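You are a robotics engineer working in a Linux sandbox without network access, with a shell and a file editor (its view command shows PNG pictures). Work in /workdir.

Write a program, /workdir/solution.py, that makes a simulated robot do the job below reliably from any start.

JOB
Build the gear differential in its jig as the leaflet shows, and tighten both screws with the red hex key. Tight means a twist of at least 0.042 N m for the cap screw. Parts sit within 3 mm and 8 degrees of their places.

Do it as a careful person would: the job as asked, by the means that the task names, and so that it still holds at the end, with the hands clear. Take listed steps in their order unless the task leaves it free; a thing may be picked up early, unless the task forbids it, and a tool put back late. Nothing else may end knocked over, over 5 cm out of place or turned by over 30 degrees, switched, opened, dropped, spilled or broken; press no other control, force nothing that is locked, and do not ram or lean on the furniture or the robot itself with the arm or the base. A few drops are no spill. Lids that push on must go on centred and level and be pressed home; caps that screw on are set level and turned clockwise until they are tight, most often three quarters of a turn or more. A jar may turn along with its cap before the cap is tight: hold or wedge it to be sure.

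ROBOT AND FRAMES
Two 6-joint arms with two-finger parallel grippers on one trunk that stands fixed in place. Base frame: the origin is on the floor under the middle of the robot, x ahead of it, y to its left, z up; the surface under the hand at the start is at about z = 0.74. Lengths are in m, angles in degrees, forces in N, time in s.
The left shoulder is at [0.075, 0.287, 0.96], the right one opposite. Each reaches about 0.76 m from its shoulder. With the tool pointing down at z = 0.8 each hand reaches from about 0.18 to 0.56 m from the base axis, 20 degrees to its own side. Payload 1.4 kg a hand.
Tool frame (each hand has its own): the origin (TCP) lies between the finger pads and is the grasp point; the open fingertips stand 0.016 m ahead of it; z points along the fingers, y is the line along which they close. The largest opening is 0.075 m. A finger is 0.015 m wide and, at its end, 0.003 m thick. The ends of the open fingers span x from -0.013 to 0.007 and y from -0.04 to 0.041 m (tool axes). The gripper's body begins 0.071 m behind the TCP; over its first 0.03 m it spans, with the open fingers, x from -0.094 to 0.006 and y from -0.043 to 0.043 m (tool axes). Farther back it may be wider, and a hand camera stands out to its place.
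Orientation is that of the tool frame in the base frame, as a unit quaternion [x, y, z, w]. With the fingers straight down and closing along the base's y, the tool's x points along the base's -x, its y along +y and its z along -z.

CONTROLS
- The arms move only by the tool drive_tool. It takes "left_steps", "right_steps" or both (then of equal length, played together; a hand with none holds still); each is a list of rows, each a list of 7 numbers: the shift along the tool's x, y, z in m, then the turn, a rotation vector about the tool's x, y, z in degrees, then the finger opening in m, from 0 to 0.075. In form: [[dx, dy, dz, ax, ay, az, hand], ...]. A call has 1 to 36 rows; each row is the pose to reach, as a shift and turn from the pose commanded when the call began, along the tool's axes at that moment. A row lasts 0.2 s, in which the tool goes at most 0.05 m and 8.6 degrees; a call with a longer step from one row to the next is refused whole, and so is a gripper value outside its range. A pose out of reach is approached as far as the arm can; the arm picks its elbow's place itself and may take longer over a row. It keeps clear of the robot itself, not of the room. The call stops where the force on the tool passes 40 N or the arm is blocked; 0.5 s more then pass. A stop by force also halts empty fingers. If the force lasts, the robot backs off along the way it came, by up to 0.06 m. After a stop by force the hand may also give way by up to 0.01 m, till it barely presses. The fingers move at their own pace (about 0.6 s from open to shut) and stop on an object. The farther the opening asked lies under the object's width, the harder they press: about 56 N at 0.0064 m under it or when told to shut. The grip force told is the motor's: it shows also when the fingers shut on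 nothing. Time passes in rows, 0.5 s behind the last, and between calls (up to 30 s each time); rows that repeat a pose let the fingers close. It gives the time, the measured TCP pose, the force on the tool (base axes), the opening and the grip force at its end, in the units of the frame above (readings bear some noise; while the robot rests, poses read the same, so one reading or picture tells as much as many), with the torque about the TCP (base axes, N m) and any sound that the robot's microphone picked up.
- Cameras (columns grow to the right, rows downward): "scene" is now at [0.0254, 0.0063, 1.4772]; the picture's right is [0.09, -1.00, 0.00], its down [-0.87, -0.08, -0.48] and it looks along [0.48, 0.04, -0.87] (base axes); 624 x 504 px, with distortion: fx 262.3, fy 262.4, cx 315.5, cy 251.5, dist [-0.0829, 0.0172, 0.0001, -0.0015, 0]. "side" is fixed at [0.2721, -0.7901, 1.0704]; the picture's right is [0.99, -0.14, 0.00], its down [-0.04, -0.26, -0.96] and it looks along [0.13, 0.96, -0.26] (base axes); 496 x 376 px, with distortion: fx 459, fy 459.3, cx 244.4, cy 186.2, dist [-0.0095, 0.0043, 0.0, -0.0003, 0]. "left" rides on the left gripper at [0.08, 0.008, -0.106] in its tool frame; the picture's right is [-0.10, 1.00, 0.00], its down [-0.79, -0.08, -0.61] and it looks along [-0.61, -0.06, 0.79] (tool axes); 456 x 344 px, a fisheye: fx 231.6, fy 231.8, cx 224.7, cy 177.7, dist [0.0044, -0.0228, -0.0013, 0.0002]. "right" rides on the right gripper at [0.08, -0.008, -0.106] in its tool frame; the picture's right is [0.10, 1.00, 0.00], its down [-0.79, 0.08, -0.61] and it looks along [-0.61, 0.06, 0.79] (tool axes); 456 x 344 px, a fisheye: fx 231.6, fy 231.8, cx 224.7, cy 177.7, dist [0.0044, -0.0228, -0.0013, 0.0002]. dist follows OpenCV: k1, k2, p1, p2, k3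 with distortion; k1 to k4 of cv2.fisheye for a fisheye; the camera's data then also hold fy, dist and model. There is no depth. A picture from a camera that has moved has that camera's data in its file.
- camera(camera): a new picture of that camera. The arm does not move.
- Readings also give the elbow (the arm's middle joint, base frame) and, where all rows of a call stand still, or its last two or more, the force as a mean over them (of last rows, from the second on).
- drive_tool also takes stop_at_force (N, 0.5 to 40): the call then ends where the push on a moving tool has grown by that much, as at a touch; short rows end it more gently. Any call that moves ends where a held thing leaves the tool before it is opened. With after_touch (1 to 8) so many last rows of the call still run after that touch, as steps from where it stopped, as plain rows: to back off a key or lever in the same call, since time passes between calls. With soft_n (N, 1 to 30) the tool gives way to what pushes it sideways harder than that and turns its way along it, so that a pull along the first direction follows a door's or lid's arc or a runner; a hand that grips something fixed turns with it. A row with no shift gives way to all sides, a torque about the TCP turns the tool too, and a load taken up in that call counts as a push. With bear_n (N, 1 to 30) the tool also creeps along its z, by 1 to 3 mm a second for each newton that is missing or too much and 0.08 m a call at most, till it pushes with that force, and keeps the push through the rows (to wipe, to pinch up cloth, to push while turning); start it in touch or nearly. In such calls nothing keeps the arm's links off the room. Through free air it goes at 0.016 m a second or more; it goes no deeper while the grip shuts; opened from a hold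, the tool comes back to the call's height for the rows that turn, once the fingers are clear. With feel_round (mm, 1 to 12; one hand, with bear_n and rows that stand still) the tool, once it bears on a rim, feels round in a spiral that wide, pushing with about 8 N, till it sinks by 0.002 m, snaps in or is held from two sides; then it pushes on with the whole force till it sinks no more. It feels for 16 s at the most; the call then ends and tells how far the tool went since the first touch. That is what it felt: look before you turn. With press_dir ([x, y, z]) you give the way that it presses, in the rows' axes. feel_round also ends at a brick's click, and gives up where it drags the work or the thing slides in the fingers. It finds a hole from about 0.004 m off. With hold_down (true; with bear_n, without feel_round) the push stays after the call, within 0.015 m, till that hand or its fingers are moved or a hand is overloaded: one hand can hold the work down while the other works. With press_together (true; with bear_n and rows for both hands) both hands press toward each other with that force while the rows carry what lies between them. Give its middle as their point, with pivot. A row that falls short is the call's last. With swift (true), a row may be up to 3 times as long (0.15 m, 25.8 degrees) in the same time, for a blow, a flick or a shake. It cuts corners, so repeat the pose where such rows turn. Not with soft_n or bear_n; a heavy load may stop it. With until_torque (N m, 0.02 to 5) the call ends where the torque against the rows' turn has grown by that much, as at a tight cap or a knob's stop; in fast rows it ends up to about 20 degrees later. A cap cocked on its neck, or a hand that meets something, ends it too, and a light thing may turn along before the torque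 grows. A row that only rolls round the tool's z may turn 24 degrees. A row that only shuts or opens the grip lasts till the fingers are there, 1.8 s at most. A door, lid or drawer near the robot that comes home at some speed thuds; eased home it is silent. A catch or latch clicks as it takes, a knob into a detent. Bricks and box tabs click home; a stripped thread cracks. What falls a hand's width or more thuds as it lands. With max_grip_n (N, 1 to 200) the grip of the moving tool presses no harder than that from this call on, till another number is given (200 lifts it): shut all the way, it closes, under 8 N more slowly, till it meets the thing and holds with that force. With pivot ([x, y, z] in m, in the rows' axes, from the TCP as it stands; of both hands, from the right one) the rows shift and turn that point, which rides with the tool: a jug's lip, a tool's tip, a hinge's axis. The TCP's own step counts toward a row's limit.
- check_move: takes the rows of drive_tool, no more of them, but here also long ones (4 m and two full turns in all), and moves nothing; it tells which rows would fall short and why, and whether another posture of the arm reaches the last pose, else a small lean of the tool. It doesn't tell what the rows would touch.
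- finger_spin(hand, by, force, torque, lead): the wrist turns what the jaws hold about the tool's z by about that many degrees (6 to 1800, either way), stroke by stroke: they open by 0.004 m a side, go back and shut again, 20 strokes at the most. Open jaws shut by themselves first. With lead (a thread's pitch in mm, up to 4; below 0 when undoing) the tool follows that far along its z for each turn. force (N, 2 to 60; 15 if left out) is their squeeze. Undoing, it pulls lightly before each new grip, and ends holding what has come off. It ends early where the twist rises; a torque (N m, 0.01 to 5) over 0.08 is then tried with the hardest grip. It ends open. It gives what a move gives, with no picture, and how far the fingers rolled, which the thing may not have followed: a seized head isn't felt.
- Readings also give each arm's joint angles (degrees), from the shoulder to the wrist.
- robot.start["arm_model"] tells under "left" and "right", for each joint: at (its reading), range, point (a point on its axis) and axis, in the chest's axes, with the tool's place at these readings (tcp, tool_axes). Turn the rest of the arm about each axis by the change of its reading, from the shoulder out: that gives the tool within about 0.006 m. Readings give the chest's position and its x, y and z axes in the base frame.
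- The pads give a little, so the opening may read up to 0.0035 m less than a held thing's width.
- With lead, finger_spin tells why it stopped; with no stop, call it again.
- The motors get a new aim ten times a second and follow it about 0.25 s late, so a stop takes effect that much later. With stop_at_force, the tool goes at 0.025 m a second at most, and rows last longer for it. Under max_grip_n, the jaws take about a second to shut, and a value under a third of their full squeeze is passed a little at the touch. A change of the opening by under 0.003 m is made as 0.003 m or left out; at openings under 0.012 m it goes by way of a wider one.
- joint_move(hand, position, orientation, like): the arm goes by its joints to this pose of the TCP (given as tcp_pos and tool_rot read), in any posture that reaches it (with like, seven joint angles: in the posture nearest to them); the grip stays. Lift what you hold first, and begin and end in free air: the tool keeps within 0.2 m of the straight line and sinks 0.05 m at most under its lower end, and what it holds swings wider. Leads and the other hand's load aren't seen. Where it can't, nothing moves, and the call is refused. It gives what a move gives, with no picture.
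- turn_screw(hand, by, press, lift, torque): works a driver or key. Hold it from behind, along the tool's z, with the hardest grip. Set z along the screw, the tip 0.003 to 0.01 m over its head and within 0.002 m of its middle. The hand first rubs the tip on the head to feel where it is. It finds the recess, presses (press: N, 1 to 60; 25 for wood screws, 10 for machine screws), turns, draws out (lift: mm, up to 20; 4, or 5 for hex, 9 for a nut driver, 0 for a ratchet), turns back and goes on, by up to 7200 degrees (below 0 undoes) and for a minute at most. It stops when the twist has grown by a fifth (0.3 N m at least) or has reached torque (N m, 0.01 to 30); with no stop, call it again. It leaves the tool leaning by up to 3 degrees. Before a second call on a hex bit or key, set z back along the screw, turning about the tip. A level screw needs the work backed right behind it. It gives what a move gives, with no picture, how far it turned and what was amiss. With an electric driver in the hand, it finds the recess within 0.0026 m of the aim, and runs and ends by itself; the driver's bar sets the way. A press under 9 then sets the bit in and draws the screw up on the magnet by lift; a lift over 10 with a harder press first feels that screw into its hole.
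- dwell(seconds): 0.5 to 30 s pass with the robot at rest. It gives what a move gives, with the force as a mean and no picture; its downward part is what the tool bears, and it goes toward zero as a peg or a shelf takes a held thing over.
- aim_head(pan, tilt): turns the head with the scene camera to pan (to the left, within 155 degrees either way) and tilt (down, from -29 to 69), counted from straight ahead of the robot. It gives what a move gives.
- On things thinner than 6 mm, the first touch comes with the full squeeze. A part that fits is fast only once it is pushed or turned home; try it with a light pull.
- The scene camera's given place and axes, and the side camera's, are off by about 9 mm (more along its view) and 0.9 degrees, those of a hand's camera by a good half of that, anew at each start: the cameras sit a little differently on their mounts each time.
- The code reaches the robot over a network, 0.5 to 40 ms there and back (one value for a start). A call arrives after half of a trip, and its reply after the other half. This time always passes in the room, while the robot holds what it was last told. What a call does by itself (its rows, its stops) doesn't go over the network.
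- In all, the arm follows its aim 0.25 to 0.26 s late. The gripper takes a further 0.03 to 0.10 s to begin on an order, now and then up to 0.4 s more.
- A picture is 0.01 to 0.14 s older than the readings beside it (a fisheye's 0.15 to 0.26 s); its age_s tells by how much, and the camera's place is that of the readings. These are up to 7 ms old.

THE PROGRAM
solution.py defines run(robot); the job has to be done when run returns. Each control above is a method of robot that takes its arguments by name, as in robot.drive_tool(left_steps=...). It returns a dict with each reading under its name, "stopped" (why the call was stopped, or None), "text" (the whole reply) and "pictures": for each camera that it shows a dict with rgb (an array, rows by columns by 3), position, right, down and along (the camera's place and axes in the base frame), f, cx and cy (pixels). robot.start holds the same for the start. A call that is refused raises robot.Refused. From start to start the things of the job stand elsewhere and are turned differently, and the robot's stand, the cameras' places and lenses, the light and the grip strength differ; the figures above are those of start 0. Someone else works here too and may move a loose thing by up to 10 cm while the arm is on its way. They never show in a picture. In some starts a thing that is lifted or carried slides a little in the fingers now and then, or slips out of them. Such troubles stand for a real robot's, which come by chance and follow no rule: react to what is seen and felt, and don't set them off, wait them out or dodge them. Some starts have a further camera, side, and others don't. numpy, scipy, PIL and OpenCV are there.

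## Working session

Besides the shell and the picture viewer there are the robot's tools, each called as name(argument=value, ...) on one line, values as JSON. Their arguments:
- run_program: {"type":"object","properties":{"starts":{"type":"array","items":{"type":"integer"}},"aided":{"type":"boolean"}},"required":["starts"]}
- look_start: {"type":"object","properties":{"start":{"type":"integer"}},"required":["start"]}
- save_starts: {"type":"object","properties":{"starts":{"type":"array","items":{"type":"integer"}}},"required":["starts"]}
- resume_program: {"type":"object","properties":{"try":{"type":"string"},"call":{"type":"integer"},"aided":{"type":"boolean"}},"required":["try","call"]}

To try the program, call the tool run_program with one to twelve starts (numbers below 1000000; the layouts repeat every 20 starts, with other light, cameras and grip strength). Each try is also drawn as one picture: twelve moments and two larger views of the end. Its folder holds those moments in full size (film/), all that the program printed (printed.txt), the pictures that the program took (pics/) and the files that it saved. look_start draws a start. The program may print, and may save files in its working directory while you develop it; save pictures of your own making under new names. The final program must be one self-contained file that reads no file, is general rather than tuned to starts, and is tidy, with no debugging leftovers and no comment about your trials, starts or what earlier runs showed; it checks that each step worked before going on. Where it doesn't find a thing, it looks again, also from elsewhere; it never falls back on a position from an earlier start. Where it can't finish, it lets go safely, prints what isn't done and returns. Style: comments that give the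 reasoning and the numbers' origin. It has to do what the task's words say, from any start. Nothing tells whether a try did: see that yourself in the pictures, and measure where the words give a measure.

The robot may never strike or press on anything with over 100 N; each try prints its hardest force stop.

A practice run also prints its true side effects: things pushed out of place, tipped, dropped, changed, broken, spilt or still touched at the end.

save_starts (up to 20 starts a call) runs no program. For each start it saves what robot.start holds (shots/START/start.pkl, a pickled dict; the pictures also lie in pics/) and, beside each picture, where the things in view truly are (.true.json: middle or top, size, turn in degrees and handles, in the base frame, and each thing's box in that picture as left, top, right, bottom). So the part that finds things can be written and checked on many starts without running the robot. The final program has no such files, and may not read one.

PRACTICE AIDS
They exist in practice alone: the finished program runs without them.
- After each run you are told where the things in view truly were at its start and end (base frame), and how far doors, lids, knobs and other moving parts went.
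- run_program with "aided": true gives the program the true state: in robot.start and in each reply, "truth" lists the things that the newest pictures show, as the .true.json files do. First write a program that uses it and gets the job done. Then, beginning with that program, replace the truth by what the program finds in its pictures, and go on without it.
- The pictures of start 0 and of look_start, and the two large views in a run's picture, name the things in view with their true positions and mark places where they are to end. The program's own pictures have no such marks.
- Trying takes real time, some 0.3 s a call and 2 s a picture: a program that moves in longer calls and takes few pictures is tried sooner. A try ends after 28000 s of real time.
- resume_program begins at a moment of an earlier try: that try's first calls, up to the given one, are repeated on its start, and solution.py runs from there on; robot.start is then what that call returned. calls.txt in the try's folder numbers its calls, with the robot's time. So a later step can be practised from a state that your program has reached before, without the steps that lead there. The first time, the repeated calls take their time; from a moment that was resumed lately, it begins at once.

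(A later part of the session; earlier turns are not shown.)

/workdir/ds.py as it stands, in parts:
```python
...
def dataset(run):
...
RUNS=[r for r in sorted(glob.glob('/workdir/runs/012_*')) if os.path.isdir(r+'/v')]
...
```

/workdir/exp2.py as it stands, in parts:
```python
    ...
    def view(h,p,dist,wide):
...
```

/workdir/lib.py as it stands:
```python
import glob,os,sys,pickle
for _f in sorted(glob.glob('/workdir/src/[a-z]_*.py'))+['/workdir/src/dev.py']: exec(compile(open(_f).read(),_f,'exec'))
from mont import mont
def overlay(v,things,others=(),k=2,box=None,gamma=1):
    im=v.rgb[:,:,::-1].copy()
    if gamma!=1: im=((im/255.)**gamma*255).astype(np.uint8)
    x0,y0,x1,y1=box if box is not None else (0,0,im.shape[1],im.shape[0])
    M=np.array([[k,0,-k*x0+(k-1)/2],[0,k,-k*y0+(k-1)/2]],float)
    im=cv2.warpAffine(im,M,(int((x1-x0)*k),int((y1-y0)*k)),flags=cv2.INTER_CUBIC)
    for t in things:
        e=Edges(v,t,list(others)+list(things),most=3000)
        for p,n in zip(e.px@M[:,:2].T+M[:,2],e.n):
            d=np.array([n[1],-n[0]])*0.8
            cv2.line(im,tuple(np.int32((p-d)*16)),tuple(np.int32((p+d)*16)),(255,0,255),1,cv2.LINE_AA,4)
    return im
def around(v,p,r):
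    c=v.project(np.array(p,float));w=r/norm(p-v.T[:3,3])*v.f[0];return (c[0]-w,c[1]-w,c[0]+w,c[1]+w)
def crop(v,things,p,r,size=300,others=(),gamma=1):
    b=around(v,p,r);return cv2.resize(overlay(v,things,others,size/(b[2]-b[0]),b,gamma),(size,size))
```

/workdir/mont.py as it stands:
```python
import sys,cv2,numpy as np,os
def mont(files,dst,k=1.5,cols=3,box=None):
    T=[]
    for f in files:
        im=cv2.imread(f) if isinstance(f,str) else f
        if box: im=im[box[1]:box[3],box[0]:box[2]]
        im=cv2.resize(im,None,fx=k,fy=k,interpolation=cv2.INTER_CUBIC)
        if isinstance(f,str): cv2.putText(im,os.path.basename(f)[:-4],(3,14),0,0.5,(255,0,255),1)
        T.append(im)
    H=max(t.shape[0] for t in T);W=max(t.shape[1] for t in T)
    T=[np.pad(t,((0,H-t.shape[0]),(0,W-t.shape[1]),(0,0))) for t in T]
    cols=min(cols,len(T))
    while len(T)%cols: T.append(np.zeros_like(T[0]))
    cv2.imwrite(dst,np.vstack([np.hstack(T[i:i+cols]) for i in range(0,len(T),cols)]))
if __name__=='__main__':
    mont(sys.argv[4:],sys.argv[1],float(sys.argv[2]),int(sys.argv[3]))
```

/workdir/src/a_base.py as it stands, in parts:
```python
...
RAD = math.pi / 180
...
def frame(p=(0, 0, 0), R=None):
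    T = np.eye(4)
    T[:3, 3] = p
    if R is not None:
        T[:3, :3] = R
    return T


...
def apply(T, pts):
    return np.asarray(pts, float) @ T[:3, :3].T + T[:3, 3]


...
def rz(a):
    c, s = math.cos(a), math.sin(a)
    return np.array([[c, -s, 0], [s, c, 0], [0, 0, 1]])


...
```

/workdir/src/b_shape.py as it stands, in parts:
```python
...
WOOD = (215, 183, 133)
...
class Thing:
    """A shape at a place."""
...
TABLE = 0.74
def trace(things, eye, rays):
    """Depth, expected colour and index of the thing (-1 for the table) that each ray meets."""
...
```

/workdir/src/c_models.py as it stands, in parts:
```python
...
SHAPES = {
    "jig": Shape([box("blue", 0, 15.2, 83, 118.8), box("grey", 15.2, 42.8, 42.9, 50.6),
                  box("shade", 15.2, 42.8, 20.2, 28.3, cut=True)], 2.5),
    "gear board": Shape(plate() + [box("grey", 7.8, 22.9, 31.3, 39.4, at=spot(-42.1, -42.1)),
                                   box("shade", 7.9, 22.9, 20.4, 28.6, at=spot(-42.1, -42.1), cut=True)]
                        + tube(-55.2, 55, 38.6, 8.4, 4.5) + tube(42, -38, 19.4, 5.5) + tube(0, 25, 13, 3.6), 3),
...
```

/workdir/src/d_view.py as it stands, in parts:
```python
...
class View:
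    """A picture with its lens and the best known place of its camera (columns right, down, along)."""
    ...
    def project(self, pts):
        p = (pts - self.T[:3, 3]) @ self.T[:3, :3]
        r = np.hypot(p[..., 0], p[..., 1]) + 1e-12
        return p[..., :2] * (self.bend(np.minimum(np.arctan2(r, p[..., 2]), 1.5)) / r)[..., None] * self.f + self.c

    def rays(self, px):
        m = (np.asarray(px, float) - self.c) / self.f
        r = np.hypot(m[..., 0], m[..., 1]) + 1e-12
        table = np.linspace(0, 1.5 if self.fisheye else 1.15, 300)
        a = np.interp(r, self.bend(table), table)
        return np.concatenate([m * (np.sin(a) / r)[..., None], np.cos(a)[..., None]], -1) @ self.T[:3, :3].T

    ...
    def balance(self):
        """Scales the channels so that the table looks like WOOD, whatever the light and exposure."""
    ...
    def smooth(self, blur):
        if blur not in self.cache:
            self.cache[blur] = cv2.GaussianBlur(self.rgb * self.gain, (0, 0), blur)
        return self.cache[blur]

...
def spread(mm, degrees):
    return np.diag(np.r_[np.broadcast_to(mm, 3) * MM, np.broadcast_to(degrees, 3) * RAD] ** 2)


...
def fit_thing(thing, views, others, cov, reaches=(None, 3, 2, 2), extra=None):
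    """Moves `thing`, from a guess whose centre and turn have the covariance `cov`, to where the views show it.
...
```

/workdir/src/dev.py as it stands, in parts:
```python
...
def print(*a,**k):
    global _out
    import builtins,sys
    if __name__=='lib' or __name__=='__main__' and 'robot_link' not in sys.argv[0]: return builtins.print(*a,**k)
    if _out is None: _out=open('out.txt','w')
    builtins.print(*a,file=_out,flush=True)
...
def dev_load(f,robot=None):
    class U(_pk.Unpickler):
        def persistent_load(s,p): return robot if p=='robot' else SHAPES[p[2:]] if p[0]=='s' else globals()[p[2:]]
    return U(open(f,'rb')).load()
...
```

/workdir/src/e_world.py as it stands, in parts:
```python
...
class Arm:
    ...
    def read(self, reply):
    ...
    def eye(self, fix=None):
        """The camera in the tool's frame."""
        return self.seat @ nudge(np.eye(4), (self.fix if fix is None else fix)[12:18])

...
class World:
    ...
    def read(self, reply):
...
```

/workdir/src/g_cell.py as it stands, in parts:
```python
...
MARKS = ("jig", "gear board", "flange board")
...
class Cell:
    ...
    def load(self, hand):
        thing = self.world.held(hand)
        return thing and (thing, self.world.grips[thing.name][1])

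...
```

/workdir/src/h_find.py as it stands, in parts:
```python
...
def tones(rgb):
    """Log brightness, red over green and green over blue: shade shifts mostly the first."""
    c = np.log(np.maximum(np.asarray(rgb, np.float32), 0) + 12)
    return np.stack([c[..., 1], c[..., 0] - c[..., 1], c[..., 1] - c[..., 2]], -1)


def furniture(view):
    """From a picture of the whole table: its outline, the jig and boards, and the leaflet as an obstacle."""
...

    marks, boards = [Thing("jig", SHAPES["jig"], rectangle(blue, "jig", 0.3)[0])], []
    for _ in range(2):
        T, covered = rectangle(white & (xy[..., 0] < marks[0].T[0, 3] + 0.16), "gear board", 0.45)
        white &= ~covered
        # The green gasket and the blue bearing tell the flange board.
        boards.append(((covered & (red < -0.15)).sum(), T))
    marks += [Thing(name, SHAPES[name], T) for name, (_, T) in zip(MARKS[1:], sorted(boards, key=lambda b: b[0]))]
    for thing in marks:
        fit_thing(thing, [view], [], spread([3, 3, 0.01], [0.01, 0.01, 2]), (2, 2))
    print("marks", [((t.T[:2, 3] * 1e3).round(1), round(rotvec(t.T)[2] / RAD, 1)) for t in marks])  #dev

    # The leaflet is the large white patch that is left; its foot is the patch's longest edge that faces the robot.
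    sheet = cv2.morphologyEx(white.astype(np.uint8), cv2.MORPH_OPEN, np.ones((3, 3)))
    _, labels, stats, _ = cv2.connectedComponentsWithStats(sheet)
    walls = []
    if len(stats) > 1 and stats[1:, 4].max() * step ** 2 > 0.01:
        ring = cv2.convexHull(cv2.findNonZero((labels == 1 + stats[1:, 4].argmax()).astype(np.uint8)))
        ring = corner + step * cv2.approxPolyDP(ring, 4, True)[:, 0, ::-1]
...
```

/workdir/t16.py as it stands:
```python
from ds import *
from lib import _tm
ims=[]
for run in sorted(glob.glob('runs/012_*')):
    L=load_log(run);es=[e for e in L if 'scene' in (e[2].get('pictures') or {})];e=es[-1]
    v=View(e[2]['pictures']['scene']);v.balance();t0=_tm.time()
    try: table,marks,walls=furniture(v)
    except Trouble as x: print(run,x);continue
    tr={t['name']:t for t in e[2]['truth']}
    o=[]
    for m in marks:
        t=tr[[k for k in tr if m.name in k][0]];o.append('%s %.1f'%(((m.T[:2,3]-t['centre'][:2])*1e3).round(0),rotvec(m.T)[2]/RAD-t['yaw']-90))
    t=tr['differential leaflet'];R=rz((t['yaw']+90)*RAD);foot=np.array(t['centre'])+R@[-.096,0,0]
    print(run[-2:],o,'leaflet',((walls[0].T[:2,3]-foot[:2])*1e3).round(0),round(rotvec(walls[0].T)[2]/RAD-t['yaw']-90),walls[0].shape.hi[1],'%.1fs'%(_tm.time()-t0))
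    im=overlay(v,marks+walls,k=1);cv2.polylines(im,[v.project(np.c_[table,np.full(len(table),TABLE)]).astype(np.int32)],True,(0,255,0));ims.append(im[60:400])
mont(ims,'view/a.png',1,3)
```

View /workdir/view/a.png

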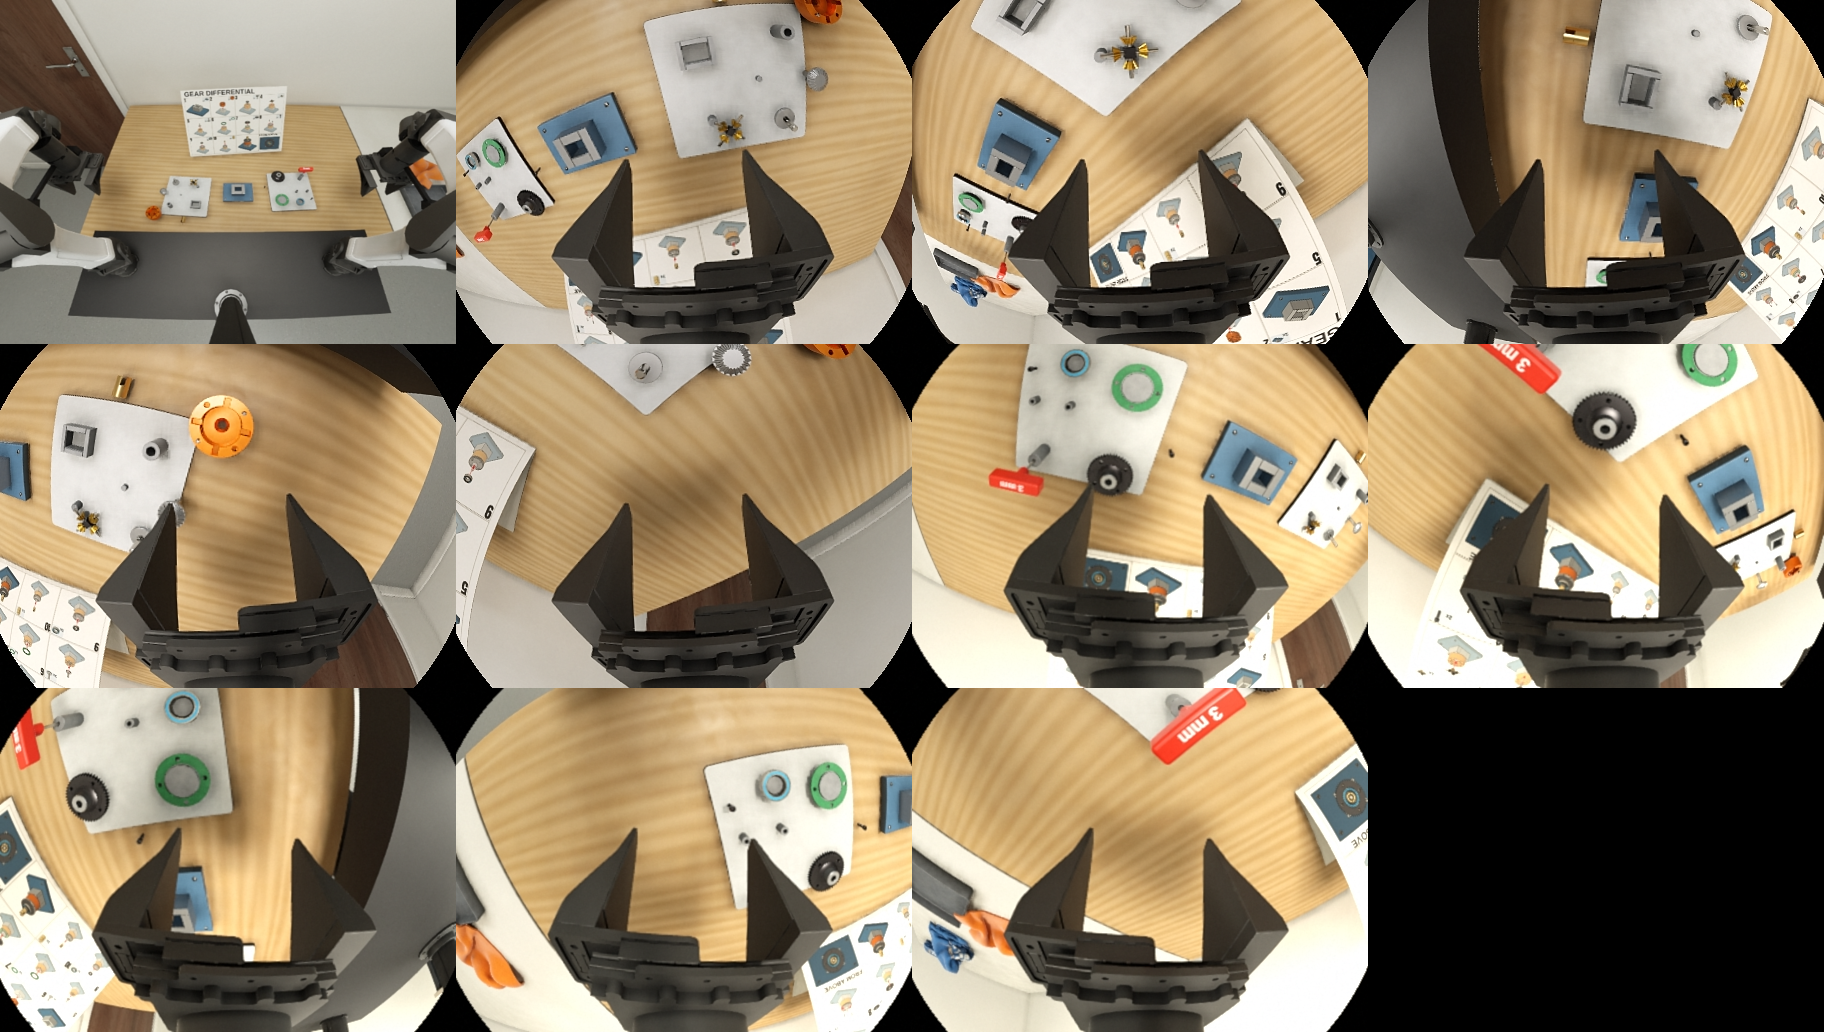

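```bash
cd /workdir && sed -i "s/    tr={t\['name'\]:t for t in e\[2\]\['truth'\]}/    from tr import truth;tr={t['name']:t for t in truth(int(run[-2:])%20)}/" t16.py && sed -i 's/mont(ims,.view\/a.png.,1,3)/mont(ims,"view\/a.png",.75,3)/' t16.py && python3 t16.py | grep -v ^marks
```

```text
22 ['[-9.  2.] 0.5', '[-9.  1.] 0.4', '[-8.  4.] 0.3'] leaflet [-12.   3.] 0 0.22 4.8s
23 ['[1. 7.] 0.1', '[ 2. 11.] 0.1', '[2. 4.] 0.4'] leaflet [5. 5.] 0 0.22100947846009195 4.7sTraceback (most recent call last):
  File "/workdir/t16.py", line 13, in <module>
    t=tr['differential leaflet'];R=rz((t['yaw']+90)*RAD);foot=np.array(t['centre'])+R@[-.096,0,0]
      ~~^^^^^^^^^^^^^^^^^^^^^^^^
KeyError: 'differential leaflet'
```

```bash
cd /workdir && sed -i "s/truth(int(run\[-2:\])%20)}/truth(int(run[-2:])%20)+e[2]['truth']}/" t16.py && python3 t16.py | grep -v ^marks
```

```text
22 ['[-9.  2.] 0.5', '[-9.  1.] 0.4', '[-8.  4.] 0.3'] leaflet [-12.   3.] 0 0.22 4.1s
23 ['[1. 7.] 0.1', '[ 2. 11.] 0.1', '[2. 4.] 0.4'] leaflet [5. 5.] 0 0.22100947846009195 4.3sTraceback (most recent call last):
  File "/workdir/t16.py", line 13, in <module>
    t=tr['differential leaflet'];R=rz((t['yaw']+90)*RAD);foot=np.array(t['centre'])+R@[-.096,0,0]
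      ~~^^^^^^^^^^^^^^^^^^^^^^^^
KeyError: 'differential leaflet'
```

```bash
cd /workdir && python3 - <<'E'
s=open('t16.py').read()
s=s.replace("t=tr['differential leaflet'];","t=tr.get('differential leaflet',{'yaw':-90,'centre':[0,0,0]});")
open('t16.py','w').write(s)
E
python3 t16.py | grep -v ^marks
```

```text
22 ['[-9.  2.] 0.5', '[-9.  1.] 0.4', '[-8.  4.] 0.3'] leaflet [-12.   3.] 0 0.22 4.0s
23 ['[1. 7.] 0.1', '[ 2. 11.] 0.1', '[2. 4.] 0.4'] leaflet [5. 5.] 0 0.22100947846009195 3.9s
24 ['[10. -3.] 0.0', '[ 9. -1.] -0.5', '[10. -5.] -0.1'] leaflet [ 815. -117.] 9 0.22 4.1s
26 ['[ 15. -10.] -0.2', '[20. -3.] -0.6', '[ 13. -15.] 0.0'] leaflet [ 20. -13.] -1 0.2222686976452251 4.6s
27 ['[23. 17.] -0.2', '[30. 25.] -0.5', '[20. 11.] 0.4'] leaflet [36. 25.] -1 0.23004544985070702 3.9s
29 ['[12. -7.] -0.2', '[13. -4.] -0.4', '[ 12. -12.] -0.4'] leaflet [14. -9.] 0 0.22015470491997083 4.2s
31 ['[-3.  4.] 0.5', '[-5. 12.] 0.5', '[ 0. -0.] 0.9'] leaflet [-1.  8.] 2 0.22174040710265963 4.0s
32 ['[-6.  7.] -0.9', '[-5.  4.] -0.2', '[-10.  13.] -0.3'] leaflet [ 717. -175.] 17 0.22 4.5s
33 ['[-20.   8.] -0.2', '[-19.  10.] 0.2', '[-21.  10.] 0.4'] leaflet [-47. -94.] 1 0.22 3.9s
35 ['[11.  3.] -0.1', '[11. 12.] -0.1', '[12. -1.] 0.3'] leaflet [16.  7.] -1 0.22384106247397864 3.5s
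37 ['[6. 2.] -0.2', '[7. 4.] -0.2', '[5. 4.] -0.1'] leaflet [7. 1.] 1 0.22 3.8s
38 ['[12.  6.] 1.1', '[10. 10.] 0.9', '[13.  3.] 1.0'] leaflet [816. -32.] 3 0.22 4.3s
```

View /workdir/view/a.png

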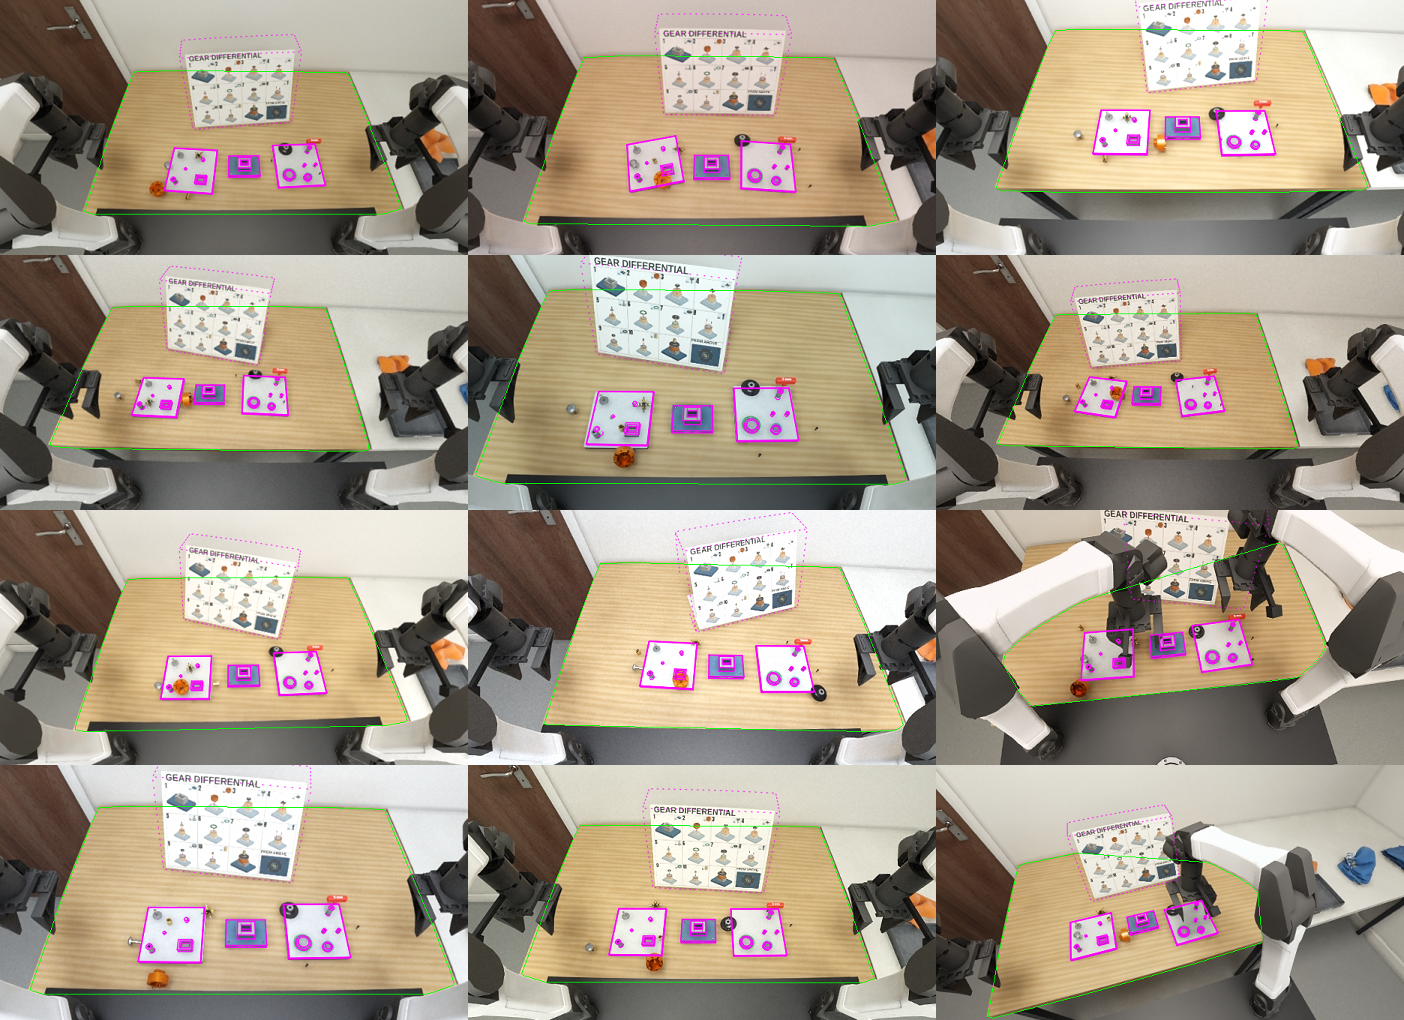

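```bash
cd /workdir && for s in 33 38; do tail -5 runs/012_start$s/printed.txt; cat runs/012_start$s/out.txt 2>/dev/null | cut -c1-250 | tail -5; done; python3 - <<'E'
import pickle
for s in range(20):
    d=pickle.load(open(f'shots/{s}/start.pkl','rb'));print(s,d['left_tcp_pos'],d['right_tcp_pos'],d['chest position'],d['head pan, tilt'])
E
```

```text
           ~~~~~~~~~~~~^^
Refused: 0.0751 is not a number from 0 to 0.075
REFUSED drive_tool 0.0751 is not a number from 0 to 0.075
           ~~~~~~~~~~~~^^
Refused: 0.0751 is not a number from 0 to 0.075
REFUSED drive_tool 0.0751 is not a number from 0 to 0.075
0 [0.2547, 0.0919, 1.0238] [0.3371, -0.2038, 0.964] [-0.0, -0.0001, 0.96] [5.1, 61.0]
1 [0.2764, 0.439, 0.9609] [0.2995, -0.1459, 0.9949] [-0.0001, 0.0, 0.9602] [11.1, 61.6]
2 [0.3087, 0.1216, 0.9644] [0.3322, -0.2134, 0.9642] [0.0001, 0.0, 0.9602] [-2.4, 66.2]
3 [0.264, 0.0636, 0.9652] [0.339, -0.2857, 0.9638] [-0.0002, 0.0001, 0.96] [-5.7, 63.1]
4 [0.2842, 0.4301, 0.9624] [0.3342, -0.204, 0.9643] [-0.0002, -0.0, 0.9602] [9.0, 49.8]
5 [0.2914, 0.4146, 0.9616] [0.3263, -0.2249, 0.9633] [-0.0, -0.0001, 0.9598] [-2.9, 58.5]
6 [0.3588, 0.2522, 0.9637] [0.3215, -0.084, 0.9648] [-0.0001, -0.0001, 0.96] [14.1, 59.0]
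7 [0.3025, 0.1361, 0.9644] [0.3349, -0.2063, 0.9637] [0.0, -0.0001, 0.96] [6.7, 65.9]
8 [0.2201, 0.5099, 1.0207] [0.2931, -0.4085, 0.9611] [-0.0001, 0.0001, 0.9598] [11.1, 60.8]
9 [0.3376, 0.205, 0.964] [0.2846, -0.4327, 0.9816] [0.0001, -0.0, 0.96] [6.0, 56.1]
10 [0.3022, 0.1405, 0.9643] [0.3055, -0.1306, 0.9992] [-0.0001, 0.0001, 0.96] [4.4, 62.1]
11 [0.269, 0.0531, 0.9648] [0.2799, -0.1808, 1.005] [-0.0001, 0.0001, 0.9599] [-7.4, 58.8]
12 [0.3033, 0.3865, 0.9642] [0.3257, -0.3071, 1.0126] [-0.0001, -0.0, 0.9599] [-5.1, 54.2]
13 [0.2718, 0.0283, 0.9651] [0.3345, -0.2075, 0.9636] [0.0001, 0.0001, 0.9599] [3.5, 65.4]
14 [0.31, 0.1229, 1.0008] [0.2637, -0.4616, 1.0141] [-0.0001, -0.0, 0.9601] [27.6, 61.6]
15 [0.2692, 0.0515, 0.9652] [0.3438, -0.1914, 0.9642] [-0.0001, 0.0, 0.9601] [-4.7, 66.8]
16 [0.3276, 0.2242, 1.0053] [0.248, -0.1091, 1.0162] [0.0001, 0.0001, 0.96] [16.2, 63.1]
17 [0.324, 0.0838, 0.9651] [0.3066, -0.1387, 0.9948] [0.0, 0.0001, 0.9598] [7.4, 65.7]
18 [0.2886, 0.4255, 0.9608] [0.3279, -0.219, 0.9642] [-0.0001, 0.0002, 0.96] [5.9, 54.8]
19 [0.2952, 0.1554, 1.0187] [0.3166, -0.0977, 0.965] [0.0001, -0.0001, 0.9601] [6.6, 65.3]
```

```bash
cd /workdir && python3 - <<'E'
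s=open('src/h_find.py').read()
s=s.replace('''    for thing in marks:
        fit_thing(thing, [view], [], spread([3, 3, 0.01], [0.01, 0.01, 2]), (2, 2))
    print(''','''    for thing in marks:
        fit_thing(thing, [view], [], spread([3, 3, 0.01], [0.01, 0.01, 2]), (2, 2))
    print(''')
s+='''

# Ranges of the three tones, brightness counted from the wood's, that each colour takes in light and shade.
HUES = dict(orange=((-9, 9), (0.36, 1.2), (0.65, 9)), gold=((-9, 9), (0.1, 0.5), (0.55, 9)), red=((-9, 9), (0.7, 9), (-9, 0.55)),
            green=((-9, 9), (-9, -0.25), (0.05, 9)), cyan=((-9, 9), (-9, -0.18), (-9, 0.05)),
            grey=((-1.3, 9), (-0.08, 0.08), (-0.12, 0.15)), dark=((-9, -0.75), (-0.15, 0.25), (-0.2, 0.45)))
# Each kind's colours, the telling one first; the kinds that are easiest to tell come first.
LOOKS = {"key": ("red", "grey"), "case": ("orange",), "gasket": ("green",), "bearing": ("cyan", "grey"),
         "ring": ("dark", "grey"), "cross": ("gold", "dark", "grey"), "sun": ("grey", "dark"), "cup": ("gold", "dark"),
         "screw": ("dark", "grey")}


class Clues:
    """What a view shows that the table and the known things don't explain."""

    def __init__(self, view, marks, others, table):
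        self.view, free, eye = view, view.free > 0, view.T[:3, 3]
        self.rays = view.rays(np.stack(np.indices(free.shape)[::-1], -1)).astype(np.float32)
        depth, colour, which = trace(marks + others + view.own, eye, self.rays[free])
        xy, side = eye[:2] + depth[:, None] * self.rays[free][:, :2], np.roll(table, 1, 0) - table
        within = sum(np.sign((xy - p) @ [-d[1], d[0]]) for p, d in zip(table, side))
        painted, wood, valid = np.zeros(view.rgb.shape, np.float32), np.zeros(free.shape, bool), np.zeros(free.shape, np.uint8)
        painted[free], wood[free], valid[free] = colour, which < 0, (which < len(marks)) & (np.abs(within) == len(table))
        self.valid = cv2.erode(valid, np.ones((5, 5))).astype(np.float32)
        self.tones, due = tones(view.smooth(0.6)) - tones(WOOD) * np.float32([1, 0, 0]), tones(painted) - tones(WOOD) * np.float32([1, 0, 0])
        # The arm's shadow and the lens's falloff change slowly across the picture, so they are taken out.
        off, level = self.tones - due, np.zeros_like(due)
        for part in (wood, ~wood):
            plain = part & (self.valid > 0) & (np.abs(off) < [0.9, 0.12, 0.25]).all(-1)
            sums = cv2.GaussianBlur(np.dstack([off * plain[..., None], plain]).astype(np.float32), (0, 0), 14)
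            level[part] = (sums[..., :3] / (sums[..., 3:] + 0.01))[part]
        seen, window = self.tones - level, np.ones((5, 5))
        off = seen - seen.clip(cv2.erode(due, window), cv2.dilate(due, window))
        off[..., 2] += 0.2 * wood * off[..., 0].clip(-0.5, 0)  # shaded wood looks yellower
        self.odd = 1 - np.exp(-(((off / np.float32([0.22, 0.12, 0.2])) ** 2).sum(-1)) ** 2)

    def hide(self, thing):
        mask = np.zeros(self.valid.shape, np.uint8)
        cv2.fillConvexPoly(mask, cv2.convexHull(self.view.project(apply(thing.T, thing.shape.skin)).astype(np.int32)), 1)
        near = mask > 0
        mask[near] = trace([thing], self.view.T[:3, 3], self.rays[near])[2] >= 0
        self.valid[cv2.dilate(mask, np.ones((5, 5))) > 0] = 0

    def evidence(self, hues):
        """For each pixel from -1, surely not, to 1, surely a thing of these colours."""
        fits = 0
        for low, high in (np.float32(HUES[hue]).T for hue in hues):
            fits = np.maximum(fits, np.exp(-(((self.tones - self.tones.clip(low, high)) / np.float32([0.2, 0.06, 0.1])) ** 2).sum(-1)))
        return self.valid * (self.odd * (1.3 * fits - 0.3) - (1 - self.odd) * (1 - 0.6 * fits))
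'''
open('src/h_find.py','w').write(s)
E
cat > t17.py <<'E'
from ds import *
from lib import _tm
def setup(run):
    T,V,sc,L=dataset(run);v=View(sc);v.balance();table,marks,walls=furniture(v)
    th=dev_load(sorted(glob.glob(run+'/v/*.pkl'))[-1])[1];M=[t for t in th if t.name in MARKS]
    d=[t for t in M if t.name=='jig'][0].T[:3,3]-marks[0].T[:3,3];table=table+d[:2];walls[0].T[:3,3]+=d
    return T,V,M,walls,table
if __name__=='__main__':
    T,V,M,walls,table=setup(RUNS[int(sys.argv[1])]);ims=[]
    for i in map(int,sys.argv[2:]):
        v=V[i];t0=_tm.time();c=Clues(v,M,walls,table);print(_tm.time()-t0)
        row=[v.rgb[:,:,::-1]]+[np.dstack([(128+127*c.evidence(LOOKS[k])).astype(np.uint8)]*3) for k in('sun','cup','screw')]
        ims+=[r[:240] for r in row]
    mont(ims,'view/a.png',1,4)
E
python3 t17.py 0 0 3 5 8
```

```text
marks [(array([346.3, -27.8]), np.float64(0.5)), (array([332.5, 175. ]), np.float64(-3.6)), (array([ 353.6, -241.6]), np.float64(2.3))]Traceback (most recent call last):
  File "/workdir/t17.py", line 9, in <module>
    T,V,M,walls,table=setup(RUNS[int(sys.argv[1])]);ims=[]
                      ~~~~~^^^^^^^^^^^^^^^^^^^^^^^^
  File "/workdir/t17.py", line 6, in setup
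    d=[t for t in M if t.name=='jig'][0].T[:3,3]-marks[0].T[:3,3];table=table+d[:2];walls[0].T[:3,3]+=d
      ~~~~~~~~~~~~~~~~~~~~~~~~~~~~~~~^^^
IndexError: list index out of range
```

```bash
cd /workdir && python3 -c "
from ds import *
x=dev_load(sorted(glob.glob(RUNS[0]+'/v/*.pkl'))[-1]);print([t.name for t in x[1]],[t.name for t in x[0].own]);print(MARKS)"
```

```text
['flange board', 'gear board'] ['left fingers', 'left palm', 'left lens', 'right fingers']
('jig', 'gear board', 'flange board')
```

```bash
cd /workdir && python3 - <<'E'
s=open('t17.py').read()
s=s.replace("    d=[t for","""    if len(M)<3:
        for n in MARKS:
            if n not in [t.name for t in M]:
                t=[t for t in T if n in t['name']][0];j=Thing(n,SHAPES[n],frame([*t['centre'][:2],TABLE],rz((t['yaw']+90)*RAD)));fit_thing(j,V,[],spread([2,2,.01],[.01,.01,1]),(3,2,2));M.append(j)
    d=[t for""")
open('t17.py','w').write(s)
E
python3 t17.py 0 0 3 5 8
```

```text
marks [(array([346.3, -27.8]), np.float64(0.5)), (array([332.5, 175. ]), np.float64(-3.6)), (array([ 353.6, -241.6]), np.float64(2.3))]
0.20864367485046387
0.14120745658874512
0.20764446258544922
0.2134571075439453
```

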